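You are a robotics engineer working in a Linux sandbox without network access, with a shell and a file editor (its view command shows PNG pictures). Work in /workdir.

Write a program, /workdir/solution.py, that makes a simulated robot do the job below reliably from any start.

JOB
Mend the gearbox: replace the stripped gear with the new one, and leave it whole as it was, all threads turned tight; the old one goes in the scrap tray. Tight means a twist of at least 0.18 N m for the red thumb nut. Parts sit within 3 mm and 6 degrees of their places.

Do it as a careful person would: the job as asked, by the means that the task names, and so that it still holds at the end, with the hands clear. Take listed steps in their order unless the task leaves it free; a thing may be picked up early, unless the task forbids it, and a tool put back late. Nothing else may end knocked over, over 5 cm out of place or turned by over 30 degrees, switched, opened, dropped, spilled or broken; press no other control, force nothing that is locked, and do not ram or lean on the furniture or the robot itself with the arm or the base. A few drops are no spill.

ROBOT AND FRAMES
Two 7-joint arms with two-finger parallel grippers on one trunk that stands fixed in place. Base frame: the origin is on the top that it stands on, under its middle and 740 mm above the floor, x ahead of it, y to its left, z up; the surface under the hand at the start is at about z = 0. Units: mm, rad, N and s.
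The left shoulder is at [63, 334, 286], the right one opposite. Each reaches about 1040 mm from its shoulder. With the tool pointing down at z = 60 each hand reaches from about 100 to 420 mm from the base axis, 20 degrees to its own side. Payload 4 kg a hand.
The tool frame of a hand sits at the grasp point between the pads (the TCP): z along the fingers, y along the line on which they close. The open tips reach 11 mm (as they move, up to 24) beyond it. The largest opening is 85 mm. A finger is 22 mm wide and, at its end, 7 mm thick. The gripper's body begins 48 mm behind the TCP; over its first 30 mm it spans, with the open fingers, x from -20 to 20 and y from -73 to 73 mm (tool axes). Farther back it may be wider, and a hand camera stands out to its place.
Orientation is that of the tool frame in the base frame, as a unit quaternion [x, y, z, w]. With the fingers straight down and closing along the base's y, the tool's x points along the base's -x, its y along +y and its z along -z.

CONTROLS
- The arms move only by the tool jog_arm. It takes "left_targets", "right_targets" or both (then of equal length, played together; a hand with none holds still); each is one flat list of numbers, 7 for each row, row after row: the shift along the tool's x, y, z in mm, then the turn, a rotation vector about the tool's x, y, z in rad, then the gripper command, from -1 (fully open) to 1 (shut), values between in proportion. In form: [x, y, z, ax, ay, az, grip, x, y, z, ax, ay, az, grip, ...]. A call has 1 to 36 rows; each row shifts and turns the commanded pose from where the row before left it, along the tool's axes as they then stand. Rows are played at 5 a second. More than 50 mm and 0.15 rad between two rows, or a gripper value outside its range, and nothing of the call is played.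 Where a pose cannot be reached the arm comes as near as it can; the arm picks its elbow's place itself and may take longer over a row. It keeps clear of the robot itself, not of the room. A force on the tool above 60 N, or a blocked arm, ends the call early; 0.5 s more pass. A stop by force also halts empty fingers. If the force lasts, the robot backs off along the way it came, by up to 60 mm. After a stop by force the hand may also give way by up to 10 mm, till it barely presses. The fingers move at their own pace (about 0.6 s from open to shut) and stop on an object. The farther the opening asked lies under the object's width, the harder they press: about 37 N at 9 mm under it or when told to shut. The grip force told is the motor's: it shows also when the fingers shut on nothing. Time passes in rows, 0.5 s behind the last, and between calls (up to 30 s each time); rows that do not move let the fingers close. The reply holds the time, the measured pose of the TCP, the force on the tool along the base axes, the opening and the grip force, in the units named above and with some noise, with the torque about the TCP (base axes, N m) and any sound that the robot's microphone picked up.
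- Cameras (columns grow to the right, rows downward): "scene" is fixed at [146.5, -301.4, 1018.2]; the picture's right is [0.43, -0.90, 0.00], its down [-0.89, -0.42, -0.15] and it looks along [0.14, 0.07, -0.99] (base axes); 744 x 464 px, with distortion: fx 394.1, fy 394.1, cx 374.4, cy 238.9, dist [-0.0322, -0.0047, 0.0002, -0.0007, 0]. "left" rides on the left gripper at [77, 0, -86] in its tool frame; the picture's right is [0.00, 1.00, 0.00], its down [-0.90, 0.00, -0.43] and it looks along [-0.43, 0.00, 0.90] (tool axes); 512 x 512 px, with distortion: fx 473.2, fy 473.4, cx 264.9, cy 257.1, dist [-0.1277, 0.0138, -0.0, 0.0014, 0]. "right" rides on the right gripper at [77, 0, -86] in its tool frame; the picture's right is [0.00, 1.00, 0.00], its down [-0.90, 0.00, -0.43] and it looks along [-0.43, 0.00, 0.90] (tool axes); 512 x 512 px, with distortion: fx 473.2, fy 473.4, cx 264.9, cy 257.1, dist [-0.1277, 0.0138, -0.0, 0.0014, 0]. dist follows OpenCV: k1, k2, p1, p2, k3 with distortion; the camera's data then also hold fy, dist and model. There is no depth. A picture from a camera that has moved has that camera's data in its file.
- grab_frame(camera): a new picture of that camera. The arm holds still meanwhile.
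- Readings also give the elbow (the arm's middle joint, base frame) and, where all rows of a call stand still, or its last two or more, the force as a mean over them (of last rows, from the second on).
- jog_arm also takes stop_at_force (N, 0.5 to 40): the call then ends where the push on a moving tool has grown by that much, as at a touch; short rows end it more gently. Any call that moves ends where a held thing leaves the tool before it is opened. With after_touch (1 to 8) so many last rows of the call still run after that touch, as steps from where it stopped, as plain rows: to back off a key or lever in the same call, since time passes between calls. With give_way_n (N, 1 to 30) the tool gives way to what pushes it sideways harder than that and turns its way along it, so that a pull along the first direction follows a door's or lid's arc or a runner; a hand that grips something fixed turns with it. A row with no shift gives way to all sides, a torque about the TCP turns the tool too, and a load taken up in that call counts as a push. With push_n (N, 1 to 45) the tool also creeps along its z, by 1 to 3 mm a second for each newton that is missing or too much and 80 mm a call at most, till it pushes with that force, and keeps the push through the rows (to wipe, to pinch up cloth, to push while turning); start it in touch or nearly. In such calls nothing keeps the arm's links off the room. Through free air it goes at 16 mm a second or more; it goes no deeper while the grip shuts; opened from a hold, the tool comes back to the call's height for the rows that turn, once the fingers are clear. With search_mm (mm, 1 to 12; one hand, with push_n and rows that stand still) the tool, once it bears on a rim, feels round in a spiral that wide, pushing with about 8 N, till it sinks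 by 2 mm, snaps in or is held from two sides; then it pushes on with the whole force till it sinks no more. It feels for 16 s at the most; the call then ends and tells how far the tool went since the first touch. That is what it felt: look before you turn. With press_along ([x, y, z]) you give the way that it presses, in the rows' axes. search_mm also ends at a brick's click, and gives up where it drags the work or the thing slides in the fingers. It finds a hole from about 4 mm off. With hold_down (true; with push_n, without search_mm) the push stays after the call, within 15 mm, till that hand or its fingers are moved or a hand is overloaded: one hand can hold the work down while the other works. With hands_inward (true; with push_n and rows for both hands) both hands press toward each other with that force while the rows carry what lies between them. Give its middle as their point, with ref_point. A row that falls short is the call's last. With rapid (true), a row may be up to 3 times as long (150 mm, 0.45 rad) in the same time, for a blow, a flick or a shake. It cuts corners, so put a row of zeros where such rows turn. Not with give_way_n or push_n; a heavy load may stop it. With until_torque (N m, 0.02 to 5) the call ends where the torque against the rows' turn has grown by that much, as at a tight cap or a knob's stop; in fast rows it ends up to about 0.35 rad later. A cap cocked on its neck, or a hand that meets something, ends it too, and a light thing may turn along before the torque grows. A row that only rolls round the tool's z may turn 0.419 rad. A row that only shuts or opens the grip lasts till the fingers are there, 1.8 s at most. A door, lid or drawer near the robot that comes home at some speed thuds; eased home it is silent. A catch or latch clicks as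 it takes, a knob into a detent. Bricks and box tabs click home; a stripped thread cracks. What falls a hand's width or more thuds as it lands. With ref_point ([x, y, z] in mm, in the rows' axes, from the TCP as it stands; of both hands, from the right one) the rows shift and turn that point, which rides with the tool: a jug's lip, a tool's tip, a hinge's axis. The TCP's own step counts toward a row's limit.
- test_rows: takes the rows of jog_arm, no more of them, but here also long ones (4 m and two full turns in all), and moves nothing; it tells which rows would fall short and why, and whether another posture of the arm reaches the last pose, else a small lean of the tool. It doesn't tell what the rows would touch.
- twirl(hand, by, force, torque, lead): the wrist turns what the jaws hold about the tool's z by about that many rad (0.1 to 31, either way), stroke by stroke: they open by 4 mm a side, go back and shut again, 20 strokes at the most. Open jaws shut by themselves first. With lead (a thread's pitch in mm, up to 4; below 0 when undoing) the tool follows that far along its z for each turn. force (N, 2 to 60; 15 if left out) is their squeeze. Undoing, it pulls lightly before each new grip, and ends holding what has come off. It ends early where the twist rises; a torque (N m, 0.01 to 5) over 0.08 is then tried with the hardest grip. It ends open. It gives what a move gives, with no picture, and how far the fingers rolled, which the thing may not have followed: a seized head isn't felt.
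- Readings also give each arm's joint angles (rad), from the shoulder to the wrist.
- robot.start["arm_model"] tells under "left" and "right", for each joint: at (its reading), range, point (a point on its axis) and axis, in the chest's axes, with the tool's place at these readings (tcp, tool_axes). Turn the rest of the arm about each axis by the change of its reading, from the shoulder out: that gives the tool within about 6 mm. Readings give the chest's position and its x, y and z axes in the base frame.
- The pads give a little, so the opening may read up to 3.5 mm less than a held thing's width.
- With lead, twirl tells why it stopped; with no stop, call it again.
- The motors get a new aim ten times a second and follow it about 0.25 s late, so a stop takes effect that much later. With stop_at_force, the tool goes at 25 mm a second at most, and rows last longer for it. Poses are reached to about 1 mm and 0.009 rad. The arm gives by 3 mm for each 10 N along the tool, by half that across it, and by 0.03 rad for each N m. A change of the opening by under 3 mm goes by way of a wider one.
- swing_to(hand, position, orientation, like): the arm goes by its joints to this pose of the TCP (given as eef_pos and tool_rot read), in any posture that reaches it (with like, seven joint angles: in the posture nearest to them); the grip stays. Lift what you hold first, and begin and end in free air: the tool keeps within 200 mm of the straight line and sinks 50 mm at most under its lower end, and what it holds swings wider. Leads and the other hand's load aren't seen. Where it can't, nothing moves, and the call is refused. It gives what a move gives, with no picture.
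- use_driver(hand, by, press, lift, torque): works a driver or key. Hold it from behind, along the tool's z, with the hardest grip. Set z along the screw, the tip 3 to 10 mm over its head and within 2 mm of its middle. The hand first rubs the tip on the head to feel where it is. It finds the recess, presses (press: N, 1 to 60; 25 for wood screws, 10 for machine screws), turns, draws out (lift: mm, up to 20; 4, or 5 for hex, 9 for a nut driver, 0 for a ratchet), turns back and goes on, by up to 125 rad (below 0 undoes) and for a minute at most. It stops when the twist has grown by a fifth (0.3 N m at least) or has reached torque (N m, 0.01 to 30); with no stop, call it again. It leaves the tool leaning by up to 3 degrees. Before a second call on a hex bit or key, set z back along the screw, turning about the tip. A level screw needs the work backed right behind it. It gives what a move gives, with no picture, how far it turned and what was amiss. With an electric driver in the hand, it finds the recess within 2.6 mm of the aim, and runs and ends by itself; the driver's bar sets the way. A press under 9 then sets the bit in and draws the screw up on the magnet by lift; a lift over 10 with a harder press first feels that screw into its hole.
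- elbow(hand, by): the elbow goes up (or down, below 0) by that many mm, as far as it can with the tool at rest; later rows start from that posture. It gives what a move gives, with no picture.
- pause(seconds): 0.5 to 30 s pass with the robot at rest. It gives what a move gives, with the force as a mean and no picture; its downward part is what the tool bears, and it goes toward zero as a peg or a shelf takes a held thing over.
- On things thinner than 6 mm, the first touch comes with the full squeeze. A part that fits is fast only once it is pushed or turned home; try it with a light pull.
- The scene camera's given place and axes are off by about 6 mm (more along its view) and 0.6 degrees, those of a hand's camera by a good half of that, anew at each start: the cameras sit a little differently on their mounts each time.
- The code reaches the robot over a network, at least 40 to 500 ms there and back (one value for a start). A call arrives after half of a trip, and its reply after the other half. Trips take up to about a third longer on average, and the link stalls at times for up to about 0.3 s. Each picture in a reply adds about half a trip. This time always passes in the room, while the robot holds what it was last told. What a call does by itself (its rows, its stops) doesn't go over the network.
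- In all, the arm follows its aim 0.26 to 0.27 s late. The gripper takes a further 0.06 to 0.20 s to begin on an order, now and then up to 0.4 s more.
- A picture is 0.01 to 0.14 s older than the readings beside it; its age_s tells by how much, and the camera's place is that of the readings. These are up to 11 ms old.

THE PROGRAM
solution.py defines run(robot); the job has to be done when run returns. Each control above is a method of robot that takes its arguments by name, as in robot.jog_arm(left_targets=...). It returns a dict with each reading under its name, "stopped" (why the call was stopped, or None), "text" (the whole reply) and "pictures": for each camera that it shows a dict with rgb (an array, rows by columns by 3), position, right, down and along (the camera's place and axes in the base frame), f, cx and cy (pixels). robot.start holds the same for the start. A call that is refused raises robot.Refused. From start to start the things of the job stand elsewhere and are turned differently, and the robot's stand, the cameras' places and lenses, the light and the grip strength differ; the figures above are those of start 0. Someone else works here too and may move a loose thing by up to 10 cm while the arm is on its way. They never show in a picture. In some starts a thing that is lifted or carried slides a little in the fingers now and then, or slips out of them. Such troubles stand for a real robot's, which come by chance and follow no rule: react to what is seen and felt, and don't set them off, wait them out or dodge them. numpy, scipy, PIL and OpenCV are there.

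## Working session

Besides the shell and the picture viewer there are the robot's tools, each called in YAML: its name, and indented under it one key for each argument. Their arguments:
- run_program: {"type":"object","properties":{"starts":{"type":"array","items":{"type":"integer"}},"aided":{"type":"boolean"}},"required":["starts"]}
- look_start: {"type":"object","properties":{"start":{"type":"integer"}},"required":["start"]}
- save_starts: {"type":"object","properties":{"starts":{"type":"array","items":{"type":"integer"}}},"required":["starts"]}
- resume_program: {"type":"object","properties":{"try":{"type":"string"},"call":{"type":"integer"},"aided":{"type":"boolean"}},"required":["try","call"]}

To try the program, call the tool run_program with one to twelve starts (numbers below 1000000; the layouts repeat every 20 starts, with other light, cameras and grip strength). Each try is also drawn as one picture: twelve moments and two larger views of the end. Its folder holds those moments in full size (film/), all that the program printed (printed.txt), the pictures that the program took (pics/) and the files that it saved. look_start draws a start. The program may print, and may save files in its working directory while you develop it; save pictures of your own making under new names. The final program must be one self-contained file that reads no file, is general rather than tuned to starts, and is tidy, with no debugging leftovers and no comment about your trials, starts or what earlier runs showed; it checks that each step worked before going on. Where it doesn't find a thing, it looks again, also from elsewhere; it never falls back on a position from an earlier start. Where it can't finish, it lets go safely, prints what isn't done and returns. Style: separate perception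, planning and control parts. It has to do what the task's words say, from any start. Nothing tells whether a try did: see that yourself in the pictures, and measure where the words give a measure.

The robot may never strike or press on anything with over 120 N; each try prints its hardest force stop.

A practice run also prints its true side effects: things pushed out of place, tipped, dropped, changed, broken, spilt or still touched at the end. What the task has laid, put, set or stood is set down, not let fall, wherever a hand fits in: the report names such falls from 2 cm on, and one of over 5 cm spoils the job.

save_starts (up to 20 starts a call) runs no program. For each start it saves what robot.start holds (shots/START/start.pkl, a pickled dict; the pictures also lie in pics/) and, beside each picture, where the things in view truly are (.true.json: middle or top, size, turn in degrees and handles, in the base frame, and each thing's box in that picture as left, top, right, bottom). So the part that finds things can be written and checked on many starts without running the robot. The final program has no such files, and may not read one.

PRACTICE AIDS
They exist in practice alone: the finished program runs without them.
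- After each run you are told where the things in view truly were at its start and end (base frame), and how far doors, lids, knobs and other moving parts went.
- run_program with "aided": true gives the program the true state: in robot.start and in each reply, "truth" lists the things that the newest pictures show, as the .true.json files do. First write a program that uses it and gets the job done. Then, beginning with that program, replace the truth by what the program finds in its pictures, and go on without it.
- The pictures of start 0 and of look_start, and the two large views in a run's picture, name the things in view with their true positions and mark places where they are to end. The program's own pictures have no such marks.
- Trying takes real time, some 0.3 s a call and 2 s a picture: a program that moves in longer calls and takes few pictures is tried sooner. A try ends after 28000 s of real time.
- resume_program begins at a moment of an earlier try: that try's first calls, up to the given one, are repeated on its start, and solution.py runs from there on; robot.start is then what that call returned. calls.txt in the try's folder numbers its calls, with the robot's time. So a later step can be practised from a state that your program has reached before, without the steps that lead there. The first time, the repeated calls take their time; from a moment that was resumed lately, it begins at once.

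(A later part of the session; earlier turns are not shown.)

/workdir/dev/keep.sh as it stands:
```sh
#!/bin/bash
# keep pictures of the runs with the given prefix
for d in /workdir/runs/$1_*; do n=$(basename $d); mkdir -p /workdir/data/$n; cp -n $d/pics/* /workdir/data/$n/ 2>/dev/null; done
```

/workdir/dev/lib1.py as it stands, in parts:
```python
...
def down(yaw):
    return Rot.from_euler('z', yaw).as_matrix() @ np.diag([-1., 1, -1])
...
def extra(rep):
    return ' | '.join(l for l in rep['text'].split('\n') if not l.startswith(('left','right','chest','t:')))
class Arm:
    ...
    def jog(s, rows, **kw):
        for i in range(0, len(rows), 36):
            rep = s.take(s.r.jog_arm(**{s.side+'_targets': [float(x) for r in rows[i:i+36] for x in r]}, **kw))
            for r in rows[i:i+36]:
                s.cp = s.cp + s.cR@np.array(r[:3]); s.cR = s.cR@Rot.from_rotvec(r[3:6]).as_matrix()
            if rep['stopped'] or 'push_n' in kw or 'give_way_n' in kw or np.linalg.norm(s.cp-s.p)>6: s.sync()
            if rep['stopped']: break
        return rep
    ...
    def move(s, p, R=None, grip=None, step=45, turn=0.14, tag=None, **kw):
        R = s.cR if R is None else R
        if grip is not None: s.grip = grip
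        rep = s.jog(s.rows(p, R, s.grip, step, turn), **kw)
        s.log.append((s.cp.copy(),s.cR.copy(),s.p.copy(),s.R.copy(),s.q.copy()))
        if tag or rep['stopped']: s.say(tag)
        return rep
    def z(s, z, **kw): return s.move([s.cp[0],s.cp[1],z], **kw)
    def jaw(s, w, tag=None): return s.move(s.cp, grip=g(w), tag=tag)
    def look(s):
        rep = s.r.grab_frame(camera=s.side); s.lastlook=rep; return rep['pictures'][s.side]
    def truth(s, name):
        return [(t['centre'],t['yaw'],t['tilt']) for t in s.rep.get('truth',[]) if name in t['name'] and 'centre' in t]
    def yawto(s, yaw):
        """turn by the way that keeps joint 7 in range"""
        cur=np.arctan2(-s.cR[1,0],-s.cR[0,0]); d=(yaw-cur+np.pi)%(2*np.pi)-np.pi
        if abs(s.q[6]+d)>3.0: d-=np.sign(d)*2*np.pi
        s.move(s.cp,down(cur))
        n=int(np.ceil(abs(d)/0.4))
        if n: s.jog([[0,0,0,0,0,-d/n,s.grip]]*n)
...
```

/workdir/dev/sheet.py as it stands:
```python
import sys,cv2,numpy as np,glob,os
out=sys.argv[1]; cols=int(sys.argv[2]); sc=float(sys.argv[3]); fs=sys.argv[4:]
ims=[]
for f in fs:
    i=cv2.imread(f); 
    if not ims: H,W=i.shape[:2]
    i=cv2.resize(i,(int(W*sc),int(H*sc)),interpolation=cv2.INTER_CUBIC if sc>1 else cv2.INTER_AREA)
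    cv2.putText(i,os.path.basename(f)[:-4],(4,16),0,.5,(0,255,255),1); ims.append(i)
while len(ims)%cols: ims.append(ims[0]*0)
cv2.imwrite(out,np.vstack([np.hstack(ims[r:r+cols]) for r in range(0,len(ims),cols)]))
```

run_program:
  starts: [17,18,2,19,8]
  aided: true

```text
start 17: the program ran to its end; ended at 226 s after 114 calls; force stops 0; side effects: none; picture: runs/008_start17/film.png
truly, at the start (base frame, mm): new gear middle [176.0, 239.0, 10.0], turned -150.0 degrees; green gear middle [215.0, 42.0, 42.0], turned -90.0 degrees; orange output gear middle [215.0, 4.0, 64.0], turned -90.0 degrees; long sleeve middle [215.0, 79.0, 54.0], turned -90.0 degrees; short sleeve middle [215.0, 42.0, 59.0], turned -90.0 degrees; clear gearbox cover middle [215.0, 48.0, 82.0], turned -90.0 degrees; red thumb nut middle [183.0, 140.0, 81.0], turned -90.0 degrees; red thumb nut middle [247.0, 140.0, 81.0], turned -90.0 degrees; red thumb nut middle [215.0, -44.0, 81.0], turned -90.0 degrees; stripped gear middle [217.0, 79.0, 31.0], turned -90.0 degrees; scrap tray top [230.0, -230.0, 4.0], turned -90.0 degrees; leaflet middle [533.0, 70.0, 133.0], turned -71.0 degrees; scrap tray middle [230.0, -230.0, 18.0], turned -90.0 degrees
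truly, at the end (base frame, mm): new gear middle [176.0, 239.0, 10.0], turned -150.0 degrees; green gear middle [215.0, 42.0, 42.0], turned -90.0 degrees; orange output gear middle [215.0, 4.0, 64.0], turned -90.0 degrees; long sleeve middle [215.0, 79.0, 54.0], turned -90.0 degrees; short sleeve middle [215.0, 42.0, 59.0], turned -90.0 degrees; clear gearbox cover middle [215.0, 48.0, 82.0], turned -90.0 degrees; red thumb nut middle [183.0, 140.0, 81.0], turned -90.0 degrees; red thumb nut middle [247.0, 140.0, 81.0], turned -90.0 degrees; red thumb nut middle [215.0, -44.0, 81.0], turned -107.0 degrees; stripped gear middle [217.0, 79.0, 31.0], turned -90.0 degrees; scrap tray top [230.0, -230.0, 4.0], turned -90.0 degrees; scrap tray middle [230.0, -230.0, 18.0], turned -90.0 degrees; leaflet middle [533.0, 70.0, 133.0], turned -71.0 degrees
[ 1.4  -0.    1.13] yaw 3.114 F [-1.  -2.9  4.5] M [-0.04  0.02  0.03] w 25.2 35.0 q7 -0.50 
in p [215.2 -44.7 108. ] e [ 1.  -0.5  1.4] yaw 2.014 F [-0.6 -3.2  6. ] M [-0.09  0.13  0.01] w 25.2 35.0 q7 -1.17 
pull p [215.2 -44.7 108.1] e [ 1.  -0.5 -3. ] yaw 2.015 F [  0.98   0.75 -10.23] M [ 0.02  0.01 -0.02] w 25.2 34.7 q7 -1.17 
in 8.8 p [214.9 -44.3 106.8] e [ 0.7  -0.11 -0.1 ] yaw 2.015 F [-0.6 -1.9  2.3] M [ 0.11 -0.07  0.  ] w 25.9 34.6 q7 -1.16 
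[([183.0, 140.0, 81.0], -90.0, 0), ([247.0, 140.0, 81.0], -90.0, 0), ([215.0, -44.0, 85.0], -33.0, 0)]
   [ real 135 sim 97.7]
in 13.2 p [214.8 -44.2 105.7] e [ 0.6  -0.01 -0.5 ] yaw 2.010 F [ 0.9 -0.9  3. ] M [ 0.06 -0.11  0.05] w 25.4 34.9 q7 -1.21 
[([183.0, 140.0, 81.0], -90.0, 0), ([247.0, 140.0, 81.0], -90.0, 0), ([215.0, -44.0, 84.0], 73.0, 0)]
   [ real 151 sim 107.2]
in 17.6 p [215.3 -44.7 103.9] e [ 1.1  -0.51 -1.6 ] yaw 2.010 F [ 1.6 -2.5  0.7] M [ 0.05 -0.07 -0.05] w 25.8 34.8 q7 -1.17 
[([183.0, 140.0, 81.0], -90.0, 0), ([247.0, 140.0, 81.0], -90.0, 0), ([215.0, -44.0, 84.0], -178.0, 0)]
   [ real 162 sim 116.6]
in 22.0 p [215.  -44.  102.9] e [ 0.8   0.19 -1.9 ] yaw 2.020 F [ 0.5 -0.5 -0.2] M [-0.11 -0.03  0.02] w 25.4 34.7 q7 -1.16 
[([183.0, 140.0, 81.0], -90.0, 0), ([247.0, 140.0, 81.0], -90.0, 0), ([215.0, -44.0, 83.0], -70.0, 0)]
   [ real 174 sim 126.1]
in 26.4 p [215.1 -44.4 102.5] e [ 0.9  -0.22 -1.6 ] yaw 2.010 F [-0.7 -3.6  3. ] M [ 0.06  0.06 -0.03] w 25.2 35.0 q7 -1.19 
[([183.0, 140.0, 81.0], -90.0, 0), ([247.0, 140.0, 81.0], -90.0, 0), ([215.0, -44.0, 82.0], 38.0, 0)]
   [ real 192 sim 135.2]
in 30.8 p [215.  -44.4 100.2] e [ 0.8  -0.22 -3.2 ] yaw 2.014 F [ 0.6  0.4 -0.7] M [ 0.2  -0.07  0.  ] w 25.7 34.9 q7 -1.14 
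[([183.0, 140.0, 81.0], -90.0, 0), ([247.0, 140.0, 81.0], -90.0, 0), ([215.0, -44.0, 82.0], 146.0, 0)]
   [ real 213 sim 144.8]
in 35.2 p [215.  -44.1 100. ] e [0. 0. 0.] yaw 2.497 F [1.3 1.7 0.4] M [-0.15  0.15 -0.08] w 25.3 35.1 q7 -0.93 stopped in row 11 (right hand): the torque grew by the amount asked; the commanded pose is now the measured one
[([183.0, 140.0, 81.0], -90.0, 0), ([247.0, 140.0, 81.0], -90.0, 0), ([215.0, -44.0, 81.0], -79.0, 0)]
   [ real 231 sim 153.8]
shut p [215.3 -44.  100. ] e [0.3 0.1 0. ] yaw -2.782 F [ 0.85 -0.86  0.2 ] M [0.04 0.07 0.  ] w 25.7 34.9 q7 -0.48 
0.09  0.08  0.04  0.12  0.09  0.00  0.09  0.07  0.03  0.09  0.15  0.16  0.01  0.20  0.05  0.16  0.12  0.19  0.21  0.14  0.11  0.11  0.17  0.12  0.04  0.22  0.26  0.17  0.12  0.17

start 18: the program ran to its end; ended at 218 s after 117 calls; force stops 0; side effects: none; picture: runs/008_start18/film.png
truly, at the start (base frame, mm): new gear middle [257.0, 279.0, 10.0], turned -176.0 degrees; green gear middle [215.0, 42.0, 42.0], turned -90.0 degrees; orange output gear middle [215.0, 4.0, 64.0], turned -90.0 degrees; long sleeve middle [215.0, 79.0, 54.0], turned -90.0 degrees; short sleeve middle [215.0, 42.0, 59.0], turned -90.0 degrees; clear gearbox cover middle [215.0, 48.0, 82.0], turned -90.0 degrees; red thumb nut middle [183.0, 140.0, 81.0], turned -90.0 degrees; red thumb nut middle [247.0, 140.0, 81.0], turned -90.0 degrees; red thumb nut middle [215.0, -44.0, 81.0], turned -90.0 degrees; stripped gear middle [217.0, 79.0, 31.0], turned -90.0 degrees; scrap tray top [230.0, -230.0, 4.0], turned -90.0 degrees; leaflet middle [598.0, 60.0, 133.0], turned -84.0 degrees; scrap tray middle [230.0, -230.0, 18.0], turned -90.0 degrees
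truly, at the end (base frame, mm): new gear middle [257.0, 279.0, 10.0], turned -176.0 degrees; green gear middle [215.0, 42.0, 42.0], turned -90.0 degrees; orange output gear middle [215.0, 4.0, 64.0], turned -90.0 degrees; long sleeve middle [215.0, 79.0, 54.0], turned -90.0 degrees; short sleeve middle [215.0, 42.0, 59.0], turned -90.0 degrees; clear gearbox cover middle [215.0, 48.0, 82.0], turned -90.0 degrees; red thumb nut middle [183.0, 140.0, 81.0], turned -90.0 degrees; red thumb nut middle [247.0, 140.0, 81.0], turned -90.0 degrees; red thumb nut middle [215.0, -44.0, 81.0], turned -115.0 degrees; stripped gear middle [217.0, 79.0, 31.0], turned -90.0 degrees; scrap tray top [230.0, -230.0, 4.0], turned -90.0 degrees; scrap tray middle [230.0, -230.0, 18.0], turned -90.0 degrees; leaflet middle [598.0, 60.0, 133.0], turned -84.0 degrees
-3.2] yaw 2.015 F [  0.09   0.42 -10.14] M [-0.03 -0.02  0.02] w 26.0 35.9 q7 -1.21 
in 8.8 p [215.  -44.4 107.5] e [-0.3  -0.31 -0.5 ] yaw 2.008 F [-1.7  0.1  0. ] M [0.01 0.15 0.02] w 25.1 9.0 q7 -1.16 
[([183.0, 140.0, 81.0], -90.0, 0), ([247.0, 140.0, 81.0], -90.0, 0), ([215.0, -44.0, 85.0], -49.0, 0)]
   [ real 133 sim 94.1]
in 13.2 p [215.2 -44.7 107.1] e [-0.1  -0.61 -0.2 ] yaw 2.013 F [ 1.3 -1.4  0.2] M [ 0.06 -0.03 -0.04] w 25.1 8.6 q7 -1.15 
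[([183.0, 140.0, 81.0], -90.0, 0), ([247.0, 140.0, 81.0], -90.0, 0), ([215.0, -44.0, 84.0], 71.0, 0)]
   [ real 146 sim 102.7]
in 17.6 p [215.2 -44.4 105.4] e [-0.1  -0.31 -1.2 ] yaw 2.010 F [ 1.  -3.   0.7] M [-0.04 -0.03  0.06] w 25.5 8.4 q7 -1.15 
[([183.0, 140.0, 81.0], -90.0, 0), ([247.0, 140.0, 81.0], -90.0, 0), ([215.0, -44.0, 84.0], -169.0, 0)]
   [ real 157 sim 111.4]
in 22.0 p [215.1 -44.4 105.3] e [-0.21 -0.31 -0.6 ] yaw 2.008 F [-0.1 -6.3  1.9] M [-0.08  0.01  0.01] w 25.2 9.3 q7 -1.16 
[([183.0, 140.0, 81.0], -90.0, 0), ([247.0, 140.0, 81.0], -90.0, 0), ([215.0, -44.0, 83.0], -50.0, 0)]
   [ real 169 sim 120.4]
in 26.4 p [215.3 -44.7 101.9] e [-0.01 -0.62 -3.3 ] yaw 2.006 F [ 0.2 -4.1  0.3] M [-0.05 -0.02 -0.08] w 24.9 7.9 q7 -1.16 
[([183.0, 140.0, 81.0], -90.0, 0), ([247.0, 140.0, 81.0], -90.0, 0), ([215.0, -44.0, 82.0], 68.0, 0)]
   [ real 186 sim 130.1]
in 30.8 p [215.1 -44.3 100.8] e [-0.21 -0.22 -3.7 ] yaw 2.014 F [ 0.7 -2.1 -0.8] M [ 0.02 -0.03 -0.03] w 25.4 8.8 q7 -1.18 
[([183.0, 140.0, 81.0], -90.0, 0), ([247.0, 140.0, 81.0], -90.0, 0), ([215.0, -44.0, 82.0], -176.0, 0)]
   [ real 203 sim 139.3]
in 35.2 p [215.1 -44.3  99.8] e [-0.21 -0.22 -4.  ] yaw 2.010 F [ 2.2 -2.4  0.3] M [ 0.01 -0.05 -0.01] w 26.1 10.1 q7 -1.15 
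[([183.0, 140.0, 81.0], -90.0, 0), ([247.0, 140.0, 81.0], -90.0, 0), ([215.0, -44.0, 81.0], -68.0, 0)]
   [ real 221 sim 148.1]
in 39.6 p [214.8 -43.8  99.3] e [0. 0. 0.] yaw -0.834 F [-0.7 -0.1 -0.3] M [ 0.01 -0.09 -0.02] w 25.2 8.6 q7 0.66 stopped in row 3 (right hand): the torque grew by the amount asked; the commanded pose is now the measured one
[([183.0, 140.0, 81.0], -90.0, 0), ([247.0, 140.0, 81.0], -90.0, 0), ([215.0, -44.0, 81.0], -92.0, 0)]
   [ real 232 sim 154.8]
shut p [215.7 -44.2  98.9] e [ 0.9 -0.4 -0.4] yaw 0.164 F [-0.11  1.03  0.35] M [ 0.12 -0.04  0.07] w 25.3 36.3 q7 1.13 
0.02  0.04  0.03  0.09  0.25  0.18  0.19  0.10  0.16  0.15  0.11  0.19  0.21  0.23  0.17  0.13  0.13  0.37  0.24  0.02  0.29  0.14  0.32  0.17  0.00  0.04  0.24  0.13  0.06  0.23

start 2: the program ran to its end; ended at 308 s after 74 calls; force stops 0; side effects: none; picture: runs/008_start2/film.png
truly, at the start (base frame, mm): new gear middle [279.0, 278.0, 10.0], turned -8.0 degrees; green gear middle [215.0, 42.0, 42.0], turned -90.0 degrees; orange output gear middle [215.0, 4.0, 64.0], turned -90.0 degrees; long sleeve middle [215.0, 79.0, 54.0], turned -90.0 degrees; short sleeve middle [215.0, 42.0, 59.0], turned -90.0 degrees; clear gearbox cover middle [215.0, 48.0, 82.0], turned -90.0 degrees; red thumb nut middle [183.0, 140.0, 81.0], turned -90.0 degrees; red thumb nut middle [247.0, 140.0, 81.0], turned -90.0 degrees; red thumb nut middle [215.0, -44.0, 81.0], turned -90.0 degrees; stripped gear middle [217.0, 79.0, 31.0], turned -90.0 degrees; scrap tray top [230.0, -230.0, 4.0], turned -90.0 degrees; leaflet middle [531.0, 77.0, 133.0], turned -99.0 degrees; scrap tray middle [230.0, -230.0, 18.0], turned -90.0 degrees
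truly, at the end (base frame, mm): new gear middle [279.0, 278.0, 10.0], turned -8.0 degrees; green gear middle [215.0, 42.0, 42.0], turned -90.0 degrees; orange output gear middle [215.0, 4.0, 64.0], turned -90.0 degrees; long sleeve middle [215.0, 79.0, 54.0], turned -90.0 degrees; short sleeve middle [215.0, 42.0, 59.0], turned -90.0 degrees; clear gearbox cover middle [215.0, 48.0, 82.0], turned -90.0 degrees; red thumb nut middle [183.0, 140.0, 81.0], turned -90.0 degrees; red thumb nut middle [247.0, 140.0, 81.0], turned -90.0 degrees; red thumb nut middle [215.0, -44.0, 81.0], turned -105.0 degrees; stripped gear middle [217.0, 79.0, 31.0], turned -90.0 degrees; scrap tray top [230.0, -230.0, 4.0], turned -90.0 degrees; scrap tray middle [230.0, -230.0, 18.0], turned -90.0 degrees; leaflet middle [531.0, 77.0, 133.0], turned -99.0 degrees
   [at nut real 10 sim 10.6]
   [stroke real 22 sim 18.5]
   [stroke real 34 sim 26.2]
   [stroke real 46 sim 34.3]
   [stroke real 56 sim 42.0]
   [stroke real 67 sim 49.7]
   [stroke real 75 sim 57.4]
pull 30.8 p [214.9 -44.1 108.3] e [-0.1 -0.1 -0.6] yaw 0.132 F [-1.01  1.26 -9.31] M [-0.05 -0.02 -0.02] w 25.6 36.9 q7 1.11 
pull 35.2 p [214.4 -43.9 112.2] e [-0.6  0.1  2.6] yaw 0.132 F [-0.03  0.17  0.  ] M [ 0.01  0.03 -0.01] w 25.0 36.7 q7 1.11 
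   [off real 98 sim 74.0]
touch p [215.  -43.9 109.6] e [0. 0. 0.] yaw 0.132 F [ 0.1  0.2 -0.4] M [0.01 0.   0.03] w 25.0 37.0 q7 1.11 stopped in row 17 (right hand): the force on the tool changed by as much as was asked; the commanded pose now lies on the row's line, as far along as the tool got
twirl p [215.1 -44.  107.6] e [0. 0. 0.] yaw 1.003 F [0.27 0.11 0.11] M [ 0.01 -0.04  0.06] w 38.5 0.1 q7 -2.87 fingers rolled: 17.977 | strokes: 6
[([183.0, 140.0, 81.0], -90.0, 0), ([247.0, 140.0, 81.0], -90.0, 0), ([215.0, -44.0, 84.0], 163.0, 0)]
   [ real 188 sim 145.8]
twirl p [214.7 -44.  106.3] e [0. 0. 0.] yaw 0.485 F [-0.15  0.05 -0.03] M [ 0.01 -0.01 -0.01] w 38.5 0.1 q7 -3.07 fingers rolled: 13.09 | strokes: 5
[([183.0, 140.0, 81.0], -90.0, 0), ([247.0, 140.0, 81.0], -90.0, 0), ([215.0, -44.0, 82.0], 133.0, 0)]
   [ real 302 sim 206.2]
twirl p [215.  -44.1 104.9] e [0. 0. 0.] yaw -2.301 F [-0.21  0.02 -0.1 ] M [-0.02 -0.03  0.  ] w 38.5 0.1 q7 -0.30 fingers rolled: 3.805 | strokes: 4 | stopped: the twist at the wrist rose to the torque asked for
[([183.0, 140.0, 81.0], -90.0, 0), ([247.0, 140.0, 81.0], -90.0, 0), ([215.0, -44.0, 81.0], -86.0, 0)]
   [ real 375 sim 243.7]
0.18  0.04  0.16  -0.02  0.23  0.13  0.16  -0.01  0.25  0.07  0.20  0.15  0.17  0.29  0.25  0.28  0.31  0.21  0.28  0.14  0.26  0.15  0.24  0.17  0.30

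start 19: the program ran to its end; ended at 102 s after 64 calls; force stops 0; side effects: none; picture: runs/008_start19/film.png
truly, at the start (base frame, mm): new gear middle [251.0, 313.0, 10.0], turned -177.0 degrees; green gear middle [215.0, 42.0, 42.0], turned -90.0 degrees; orange output gear middle [215.0, 4.0, 64.0], turned -90.0 degrees; long sleeve middle [215.0, 79.0, 54.0], turned -90.0 degrees; short sleeve middle [215.0, 42.0, 59.0], turned -90.0 degrees; clear gearbox cover middle [215.0, 48.0, 82.0], turned -90.0 degrees; red thumb nut middle [183.0, 140.0, 81.0], turned -90.0 degrees; red thumb nut middle [247.0, 140.0, 81.0], turned -90.0 degrees; red thumb nut middle [215.0, -44.0, 81.0], turned -90.0 degrees; stripped gear middle [217.0, 79.0, 31.0], turned -90.0 degrees; scrap tray top [230.0, -230.0, 4.0], turned -90.0 degrees; leaflet middle [555.0, 8.0, 133.0], turned -110.0 degrees; small stock bin middle [300.0, 635.0, 35.0], turned -90.0 degrees
truly, at the end (base frame, mm): new gear middle [251.0, 313.0, 10.0], turned -177.0 degrees; green gear middle [215.0, 42.0, 42.0], turned -90.0 degrees; orange output gear middle [215.0, 4.0, 64.0], turned -90.0 degrees; long sleeve middle [215.0, 79.0, 54.0], turned -90.0 degrees; short sleeve middle [215.0, 42.0, 59.0], turned -90.0 degrees; clear gearbox cover middle [215.0, 48.0, 82.0], turned -90.0 degrees; red thumb nut middle [183.0, 140.0, 81.0], turned -90.0 degrees; red thumb nut middle [247.0, 140.0, 81.0], turned -90.0 degrees; red thumb nut middle [215.0, -44.0, 81.0], turned -90.0 degrees; stripped gear middle [217.0, 79.0, 31.0], turned -90.0 degrees; scrap tray top [230.0, -230.0, 4.0], turned -90.0 degrees; leaflet middle [555.0, 8.0, 133.0], turned -110.0 degrees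; small stock bin middle [300.0, 635.0, 35.0], turned -90.0 degrees
2   1.6  -0.05  1.3  -0.74] [89.7, -228.6, 691.1] 1.1
r -0.4 [ 1.11  0.26 -0.09  1.59  0.02  1.3  -0.42] [114.3, -235.6, 693.2] 1.1
r -0.0 [ 0.89  0.28 -0.38  1.58  0.11  1.31 -0.11] [135.9, -245.4, 688.2] 1.1
r 0.4 [ 0.68  0.33 -0.69  1.57  0.22  1.32  0.19] [165.3, -254.1, 687.3] 1.0
r 0.8 [ 0.49  0.41 -1.01  1.57  0.36  1.36  0.45] [210.5, -258.6, 669.6] 1.1
r 1.2 [ 0.37  0.56 -1.33  1.56  0.55  1.45  0.66] [269.3, -260.3, 645.6] 1.0
r 1.6 [ 0.35  0.76 -1.6   1.56  0.76  1.6   0.85] [328.9, -245.4, 595.9] 1.0
r 2.0 [ 0.37  0.85 -1.72  1.56  0.85  1.69  1.16] [356.4, -229.0, 566.4] 1.1
r 2.4 [ 0.4   0.95 -1.83  1.56  0.93  1.78  1.48] [377.4, -212.6, 536.1] 1.1
r 2.8 [ 0.43  1.03 -1.94  1.56  1.    1.88  1.8 ] [391.5, -193.7, 503.6] 1.1
r 2.0 [ 0.36  0.63 -1.42  1.56  0.62  1.5   1.38] [292.7, -255.4, 630.0] 1.2
r 1.0 [ 0.71  0.32 -0.64  1.57  0.2   1.32  0.8 ] [161.8, -248.5, 686.3] 1.5
r 0.0 [ 1.25  0.26  0.09  1.59 -0.02  1.3   0.02] [101.2, -228.5, 692.6] 1.5
r 0.0 [ 1.24  0.26  0.08  1.59 -0.02  1.3   0.03] [101.2, -228.5, 692.6] 1.0
r 0.0 [ 1.24  0.26  0.08  1.59 -0.02  1.3   0.03] [101.2, -228.5, 692.6] 0.9
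d 1.6 [ 0.43  0.46 -1.13  1.57  0.43  1.38  1.18] [230.5, -260.4, 663.0] 2.0 [-0.7  0.4  0.2]
d -3.2 [ 2.05  0.46  1.32  1.62 -0.45  1.42 -1.11] [-21.9, -155.5, 660.3] 3.2 [0.2 0.1 0.3]
d 3.2 [ 0.43  0.47 -1.13  1.56  0.42  1.39  1.19] [230.8, -260.6, 663.6] 3.4 [ 0.6 -0.  -0.4]
d -3.2 [ 2.06  0.46  1.32  1.62 -0.45  1.41 -1.12] [-22.5, -154.9, 661.9] 3.2 [-1.1  0.6 -0.2]
d 1.6 [ 1.25  0.25  0.09  1.59 -0.02  1.3   0.03] [99.5, -234.7, 693.3] 2.0 [0.  0.1 0.1]
d 2.2 [ 0.36  0.57 -1.33  1.56  0.56  1.45  1.66] [273.0, -261.3, 643.6] 2.5 [ 0.5  0.6 -0.2]
d -4.4 [ 2.1   0.73  1.71  1.61 -0.72  1.62 -1.42] [-72.0, -74.6, 594.8] 4.3 [ 0.   1.2 -0.3]
d 4.4 [ 0.35  0.76 -1.6   1.56  0.76  1.6   1.45] [334.2, -246.8, 597.1] 4.0 [ 0.4 -0.1  0.1]
d -4.4 [ 2.1   0.73  1.7   1.61 -0.72  1.62 -1.42] [-72.4, -79.7, 596.2] 4.2 [-0.4  0.5 -0.9]
d 2.2 [ 1.15  0.26 -0.04  1.58  0.02  1.3  -0.02] [109.8, -236.8, 688.0] 2.5 [-0.2  0.3 -0.5]
elbow [ 1.16  0.26 -0.04  1.58  0.02  1.3  -0.02] [106.6, -236.2, 691.5] 1.0 
B p [319.8 142.5 434.1] e [-0.2  -0.92 -0.68] yaw -1.580 F [-0.5  0.7  0.3] M [-0.02 -0.02  0.01] w 85.2 0.0 q7 -1.05 
A p [304.6   0.5 353. ] e [ 0.15  0.5  -0.31] yaw -3.140 F [-0.4  0.2 -0.2] M [ 0.04  0.02 -0.02] w 84.9 0.1 q7 -0.68 
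A p [293.7  95.1 354.5] e [-1.19 -0.01 -1.13] yaw 2.357 F [0.2 0.1 0.4] M [ 0.05 -0.01 -0.04] w 84.9 0.0 q7 -1.28

start 8: the program ran to its end; ended at 171 s after 56 calls; force stops 0; side effects: none; picture: runs/008_start8/film.png
truly, at the start (base frame, mm): new gear middle [292.0, -6.0, 10.0], turned -172.0 degrees; green gear middle [215.0, -308.0, 42.0], turned -90.0 degrees; orange output gear middle [215.0, -346.0, 64.0], turned -90.0 degrees; long sleeve middle [215.0, -271.0, 54.0], turned -90.0 degrees; short sleeve middle [215.0, -308.0, 59.0], turned -90.0 degrees; clear gearbox cover middle [215.0, -302.0, 82.0], turned -90.0 degrees; red thumb nut middle [183.0, -210.0, 81.0], turned -90.0 degrees; red thumb nut middle [247.0, -210.0, 81.0], turned -90.0 degrees; red thumb nut middle [215.0, -394.0, 81.0], turned -90.0 degrees; stripped gear middle [217.0, -271.0, 31.0], turned -90.0 degrees; scrap tray top [230.0, -580.0, 4.0], turned -90.0 degrees; leaflet middle [541.0, -283.0, 133.0], turned -89.0 degrees; scrap tray middle [230.0, -580.0, 18.0], turned -90.0 degrees
truly, at the end (base frame, mm): new gear middle [292.0, -6.0, 10.0], turned -172.0 degrees; green gear middle [214.0, -308.0, 42.0], turned -94.0 degrees; orange output gear middle [215.0, -346.0, 64.0], turned -88.0 degrees; long sleeve middle [215.0, -271.0, 54.0], turned -88.0 degrees; short sleeve middle [214.0, -308.0, 59.0], turned -94.0 degrees; clear gearbox cover middle [215.0, -302.0, 82.0], turned -90.0 degrees; red thumb nut middle [183.0, -210.0, 81.0], turned -90.0 degrees; red thumb nut middle [247.0, -210.0, 81.0], turned -90.0 degrees; red thumb nut middle [215.0, -394.0, 84.0], turned 167.0 degrees; stripped gear middle [217.0, -271.0, 31.0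], turned -88.0 degrees; scrap tray top [230.0, -580.0, 4.0], turned -90.0 degrees; scrap tray middle [230.0, -580.0, 18.0], turned -90.0 degrees; leaflet middle [541.0, -283.0, 133.0], turned -89.0 degrees
d about the base axes)
0.05 [ 0.01 -0.05 -1.  ] every row is in reach
0.07 [ 0.01 -0.07 -1.  ] every row is in reach
0.1 [ 0.02 -0.1  -1.  ] every row is in reach
over p [ 215.6 -390.5  161. ] e [ 1.6  -1.16 -0.52] yaw 1.787 F [-0.2 -0.1  0. ] M [ 0.03 -0.02  0.01] w 35.8 0.0 q7 0.14 
over p [ 219.5 -391.1  150.7] e [ 0.8  -0.1  -0.82] yaw 0.680 F [0.3 0.  0.7] M [-0.01  0.04  0.02] w 35.8 0.1 q7 1.19 
down p [ 219.7 -391.1  101.4] e [ 1.   -0.1  -0.12] yaw 0.682 F [-0.1  0.4 -0.3] M [-0.05  0.02 -0.02] w 35.8 0.0 q7 1.24 
turned p [ 210.5 -390.6  101.8] e [ 0.11  2.17 -0.07] yaw 2.466 F [-3.2  3.6  1.9] M [ 0.06 -0.02  0.04] w 25.7 33.6 q7 -0.56 
[ 1.59  1.17  0.67  0.64 -0.5   1.28 -0.56]
   [ real 25 sim 20.1]
back p [ 218.9 -389.1  100.8] e [ 0.2   1.9  -1.07] yaw 0.400 F [-0.3  0.5 -1.1] M [-0.03  0.01  0.02] w 36.1 0.0 q7 1.45 
[ 1.27  1.39  0.21  0.04 -0.41  1.69  1.45]
turned p [ 210.3 -390.5  101.2] e [-0.09  2.27 -1.02] yaw 2.467 F [ 2.  -6.3  0.3] M [ 0.01 -0.25 -0.02] w 25.3 34.1 q7 -0.55 
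[ 1.61  1.16  0.68  0.68 -0.51  1.25 -0.55]
   [ real 40 sim 29.3]
back p [ 218.4 -387.   100.9] e [-0.3   4.   -1.32] yaw 0.342 F [-1.1 -0.3  0.5] M [ 0.   -0.02  0.  ] w 36.7 0.1 q7 1.51 
[ 1.27  1.39  0.19  0.05 -0.39  1.69  1.51]
turned p [ 209.9 -389.9  102.1] e [-0.49  2.87 -0.47] yaw 2.488 F [  1.3 -12.5   0. ] M [-0.05 -0.23 -0.09] w 25.3 33.8 q7 -0.56 
[ 1.62  1.14  0.66  0.72 -0.49  1.21 -0.56]
   [ real 56 sim 39.0]
back p [ 220.6 -385.6  101.8] e [ 1.9   5.4  -0.77] yaw 0.290 F [ 3.1 -2.8 -0.2] M [-0.04 -0.05  0.07] w 36.9 1.6 q7 1.56 
[ 1.27  1.39  0.12  0.03 -0.32  1.7   1.56]
pull 30.8 p [ 205.4 -369.6   98.7] e [-0.1 -0.1  0. ] yaw 2.558 F [-9.17 16.72  0.97] M [ 0.2   0.13 -0.06] w 0.1 24.4 q7 -0.71 
[([183.0, -210.0, 81.0], -90.0, 0), ([247.0, -210.0, 81.0], -90.0, 0), ([215.0, -394.0, 84.0], -71.0, 0)]
   [off real 243 sim 144.9]
touch p [ 204.4 -370.2   98.4] e [0. 0. 0.] yaw 2.579 F [-10.3  18.3   0.6] M [ 0.26  0.15 -0.09] w 0.1 24.3 q7 -0.73 
in 2.2 p [ 228.1 -370.9  100.4] e [0. 0. 0.] yaw 0.394 F [ 5.7  8.2 -2.6] M [ 0.13 -0.12  0.04] w 0.1 24.6 q7 1.48 
in 4.4 p [ 221.8 -379.9  105.2] e [0. 0. 0.] yaw 1.117 F [-0.1  0.8 -0.6] M [-0.02 -0.05 -0.01] w 25.1 33.9 q7 0.77 the left wrist leant on something, up to 16 N | stopped in row 13 (left hand): the torque grew by the amount asked; the commanded pose is now the measured one
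-0.04
[([183.0, -210.0, 81.0], -90.0, 0), ([247.0, -210.0, 81.0], -90.0, 0), ([215.0, -394.0, 84.0], 167.0, 0)]
```

```bash
cd /workdir; dev/keep.sh 008; d=runs/008_start19; python3 dev/sheet.py dev/a.png 3 1.1 $(ls $d/pics/*.png | tail -6); head -14 $d/printed.txt; grep -n "" runs/008_start17/calls.txt | sed -n '46,54p' | cut -d: -f2 | tr '\n' ';'; head -4 runs/008_start8/printed.txt | cut -c1-400
```

```text
r 1.6 [ 1.1   0.26 -0.11  1.58  0.03  1.3   1.57] [113.6, -235.6, 690.8] 1.8
r 1.2 [ 1.32  0.25  0.18  1.59 -0.04  1.3   1.25] [90.1, -228.5, 691.9] 1.0
r 0.8 [ 1.54  0.26  0.47  1.6  -0.12  1.31  0.93] [70.3, -219.1, 692.2] 1.1
r 0.4 [ 1.76  0.29  0.78  1.61 -0.22  1.32  0.63] [42.7, -203.1, 687.3] 1.1
r 0.0 [ 1.95  0.38  1.1   1.61 -0.34  1.36  0.36] [9.4, -178.6, 676.3] 1.1
r -0.4 [ 2.09  0.51  1.42  1.62 -0.51  1.45  0.16] [-34.6, -138.6, 649.0] 1.0
r -0.8 [ 2.11  0.72  1.7   1.62 -0.71  1.61 -0.02] [-72.0, -82.0, 598.6] 1.1
r -1.2 [ 2.1   0.73  1.71  1.62 -0.72  1.62 -0.41] [-74.0, -77.4, 595.6] 1.2
r -1.6 [ 2.1   0.74  1.72  1.62 -0.73  1.63 -0.81] [-75.1, -72.1, 592.0] 1.2
r -2.0 [ 2.1   0.73  1.71  1.62 -0.72  1.62 -1.22] [-72.2, -75.6, 594.9] 1.2
r -2.4 [ 2.1   0.74  1.72  1.62 -0.73  1.64 -1.61] [-75.1, -73.8, 591.7] 1.2
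r -2.8 [ 2.1   0.73  1.71  1.62 -0.72  1.62 -2.02] [-75.1, -80.2, 597.5] 1.2
r -2.4 [ 2.08  0.52  1.43  1.62 -0.52  1.46 -1.83] [-35.0, -137.5, 644.1] 1.1
r -2.0 [ 1.96  0.38  1.11  1.61 -0.35  1.38 -1.62] [6.4, -175.3, 673.6] 1.0
46 150.1 s jog_arm;47 153.8 s jog_arm;48 154.0 s grab_frame;49 155.2 s jog_arm;50 156.6 s jog_arm;51 157.7 s jog_arm;52 158.7 s jog_arm;53 159.8 s pause;54 160.8 s jog_arm;B p [ 199.8 -637.6  402.5] e [-0.2  2.4  2.5] yaw -0.499 F [ 0.1  0.  -0.8] M [ 0.03  0.01 -0.02] w 85.4 0.1 q7 -2.43 
0 [ 0.  0. -1.] left hand would fall short: row 1 (row 1: joint 4 at its end (1 is at the shoulder); short by 33.0 mm and 0.017 rad; no clear posture reaches the last pose from here; it does with the tool turned by [-0.262, -0.052, 0.0] rad about the base axes)
0.03 [ 0.01 -0.03 -1.  ] left hand would fall short: row 1 (row 1: joint 4 at its end (1 is at the shoulder); short by 11.0 mm and 0.0 rad; no clear posture reaches the last pose from here; it does with the tool turned by [-0.262, -0.052, 0.0] rad about the base axes)
0.05 [ 0.01 -0.05 -1.  ] every row is in reach
```

View /workdir/dev/a.png

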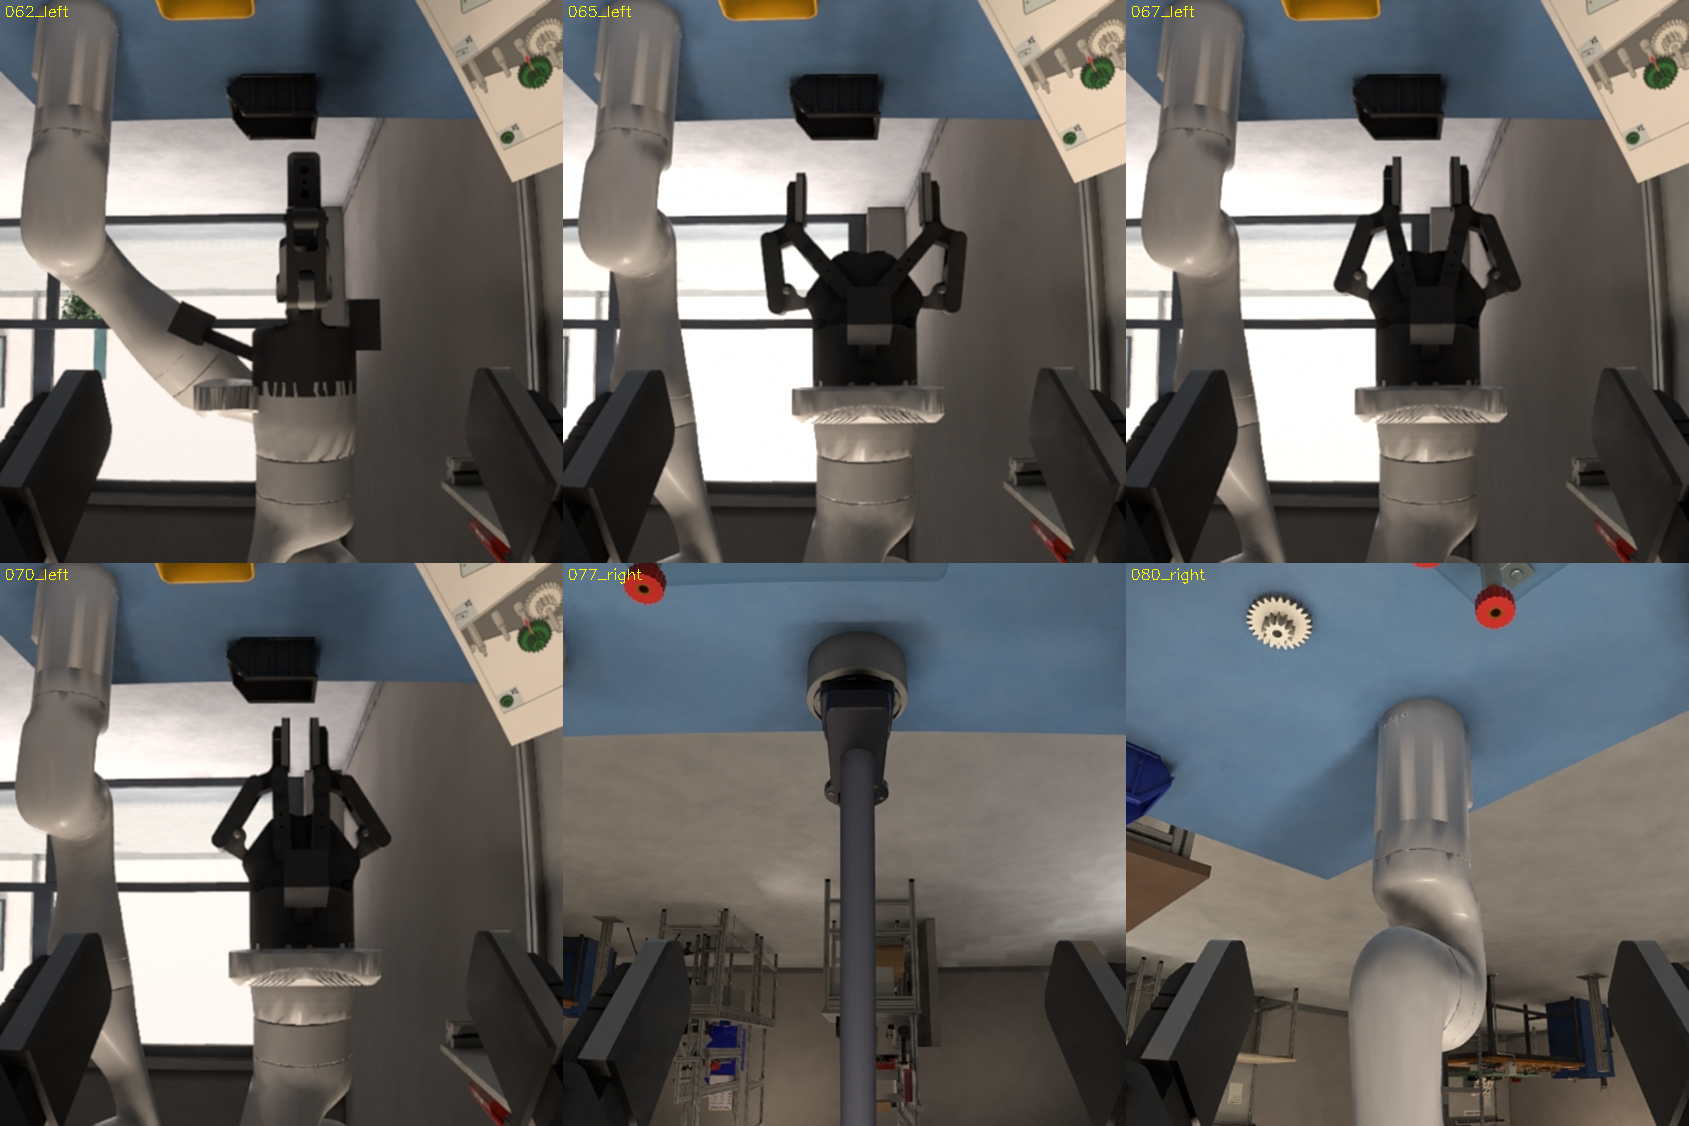

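View /workdir/runs/008_start8/film.png

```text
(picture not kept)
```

```bash
cd /workdir; cat dev/lib1.py > solution.py; cat >> solution.py <<'EOF'
def rr(A,d,step):
    n=int(round(abs(d)/step)); return [[0,0,0,0,0,-np.sign(d)*step,A.grip]]*n
def yaw(A): return np.arctan2(-A.R[1,0],-A.R[0,0])
def nut(A,xy): return [t[1] for t in A.truth('nut') if abs(t[0][0]-xy[0])<5 and abs(t[0][1]-xy[1])<5]
def series(A,xy,sg,Ts,step=0.02,stopmove=False):
    n0=nut(A,xy)
    for T in Ts:
        A.jaw(0); y0=yaw(A); n1=nut(A,xy)
        A.jog(rr(A,sg*step*30,step),until_torque=T); d=(yaw(A)-y0+np.pi)%(2*np.pi)-np.pi
        print('T',T,'hand %.0f'%np.degrees(d),'nut',n1,nut(A,xy),'Mz',A.m[2],'w',A.w,extra(A.rep)[:60])
        A.jaw(36); A.jog([[0,0,0,0,0,round(d/2,3),A.grip]]*2)
        if stopmove and abs(nut(A,xy)[0]-n0[0])>25: break
def run(robot):
    A = Arm(robot, 'right', 1.0); A.look(); A.rep['truth']=A.lastlook['truth']
    series(A,(215,-44),-1,[.1,.15,.2,.25,.3,.35,.4,.5,.6,.8,1.0,1.5])
    series(A,(215,-44),1,[.1,.15,.2,.25,.3,.4,.5,.6,.8],stopmove=True)
    A.z(150); A.yawto(-1.5); A.move([247,140,150],down(-1.5)); A.move([247,140,150]); A.look(); A.z(101,step=10)
    series(A,(247,140),1,[.1,.13,.16,.2,.25,.3,.4,.5],stopmove=True)
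    A.z(150)
EOF
```

```text
(no output)
```

resume_program:
  try: "008_start17"
  call: 47
  aided: true

```text
start 17: the program ran to its end; ended at 336 s after 93 calls; force stops 0; side effects: none; picture: runs/009_start17/film.png
truly, at the start (base frame, mm): new gear middle [176.0, 239.0, 10.0], turned -150.0 degrees; green gear middle [215.0, 42.0, 42.0], turned -90.0 degrees; orange output gear middle [215.0, 4.0, 64.0], turned -90.0 degrees; long sleeve middle [215.0, 79.0, 54.0], turned -90.0 degrees; short sleeve middle [215.0, 42.0, 59.0], turned -90.0 degrees; clear gearbox cover middle [215.0, 48.0, 82.0], turned -90.0 degrees; red thumb nut middle [183.0, 140.0, 81.0], turned -90.0 degrees; red thumb nut middle [247.0, 140.0, 81.0], turned -90.0 degrees; red thumb nut middle [215.0, -44.0, 81.0], turned -90.0 degrees; stripped gear middle [217.0, 79.0, 31.0], turned -90.0 degrees; scrap tray top [230.0, -230.0, 4.0], turned -90.0 degrees; leaflet middle [533.0, 70.0, 133.0], turned -71.0 degrees; scrap tray middle [230.0, -230.0, 18.0], turned -90.0 degrees
truly, at the end (base frame, mm): new gear middle [176.0, 239.0, 10.0], turned -150.0 degrees; green gear middle [215.0, 42.0, 42.0], turned -90.0 degrees; orange output gear middle [215.0, 4.0, 64.0], turned -90.0 degrees; long sleeve middle [215.0, 79.0, 54.0], turned -90.0 degrees; short sleeve middle [215.0, 42.0, 59.0], turned -90.0 degrees; clear gearbox cover middle [215.0, 48.0, 82.0], turned -90.0 degrees; red thumb nut middle [183.0, 140.0, 81.0], turned -90.0 degrees; red thumb nut middle [247.0, 140.0, 81.0], turned -56.0 degrees; red thumb nut middle [215.0, -44.0, 81.0], turned -47.0 degrees; stripped gear middle [217.0, 79.0, 31.0], turned -90.0 degrees; scrap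 tray top [230.0, -230.0, 4.0], turned -90.0 degrees; leaflet middle [533.0, 70.0, 133.0], turned -71.0 degrees; scrap tray middle [230.0, -230.0, 18.0], turned -90.0 degrees
T 0.1 hand -0 nut [-75.0] [-76.0] Mz -0.16 w 25.2 stopped in row 2 (right hand): the torque grew by the amount
T 0.15 hand -1 nut [-76.0] [-76.0] Mz -0.15 w 25.3 stopped in row 3 (right hand): the torque grew by the amount
T 0.2 hand -6 nut [-76.0] [-82.0] Mz -0.17 w 25.1 stopped in row 7 (right hand): the torque grew by the amount
T 0.25 hand -3 nut [-82.0] [-83.0] Mz -0.02 w 25.1 stopped in row 4 (right hand): the torque grew by the amount
T 0.3 hand -8 nut [-83.0] [-86.0] Mz -0.2 w 25.1 stopped in row 8 (right hand): the torque grew by the amount
T 0.35 hand -14 nut [-86.0] [-91.0] Mz -0.03 w 24.8 stopped in row 14 (right hand): the torque grew by the amoun
T 0.4 hand -18 nut [-91.0] [-93.0] Mz 0.08 w 25.4 stopped in row 17 (right hand): the torque grew by the amoun
T 0.5 hand -25 nut [-93.0] [-99.0] Mz -0.12 w 25.3 stopped in row 24 (right hand): the torque grew by the amoun
T 0.6 hand -34 nut [-99.0] [-101.0] Mz 0.41 w 25.5 
T 0.8 hand -34 nut [-101.0] [-104.0] Mz 0.36 w 25.5 
T 1.0 hand -34 nut [-104.0] [-105.0] Mz 0.28 w 25.8 
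T 1.5 hand -34 nut [-105.0] [-107.0] Mz 0.42 w 25.5 
T 0.1 hand 1 nut [-107.0] [-107.0] Mz 0.18 w 25.2 stopped in row 3 (right hand): the torque grew by the amount
T 0.15 hand 1 nut [-107.0] [-107.0] Mz 0.25 w 25.0 stopped in row 3 (right hand): the torque grew by the amount
T 0.2 hand 2 nut [-107.0] [-107.0] Mz 0.16 w 25.1 stopped in row 3 (right hand): the torque grew by the amount
T 0.25 hand 6 nut [-107.0] [-106.0] Mz 0.15 w 25.0 stopped in row 7 (right hand): the torque grew by the amount
T 0.3 hand 4 nut [-106.0] [-106.0] Mz 0.26 w 25.0 stopped in row 5 (right hand): the torque grew by the amount
T 0.4 hand 8 nut [-106.0] [-105.0] Mz 0.09 w 25.1 stopped in row 9 (right hand): the torque grew by the amount
T 0.5 hand 34 nut [-105.0] [-82.0] Mz -0.19 w 25.7 
T 0.6 hand 35 nut [-82.0] [-47.0] Mz 0.05 w 25.2 
T 0.1 hand 35 nut [-90.0] [-56.0] Mz -0.01 w 25.8
```

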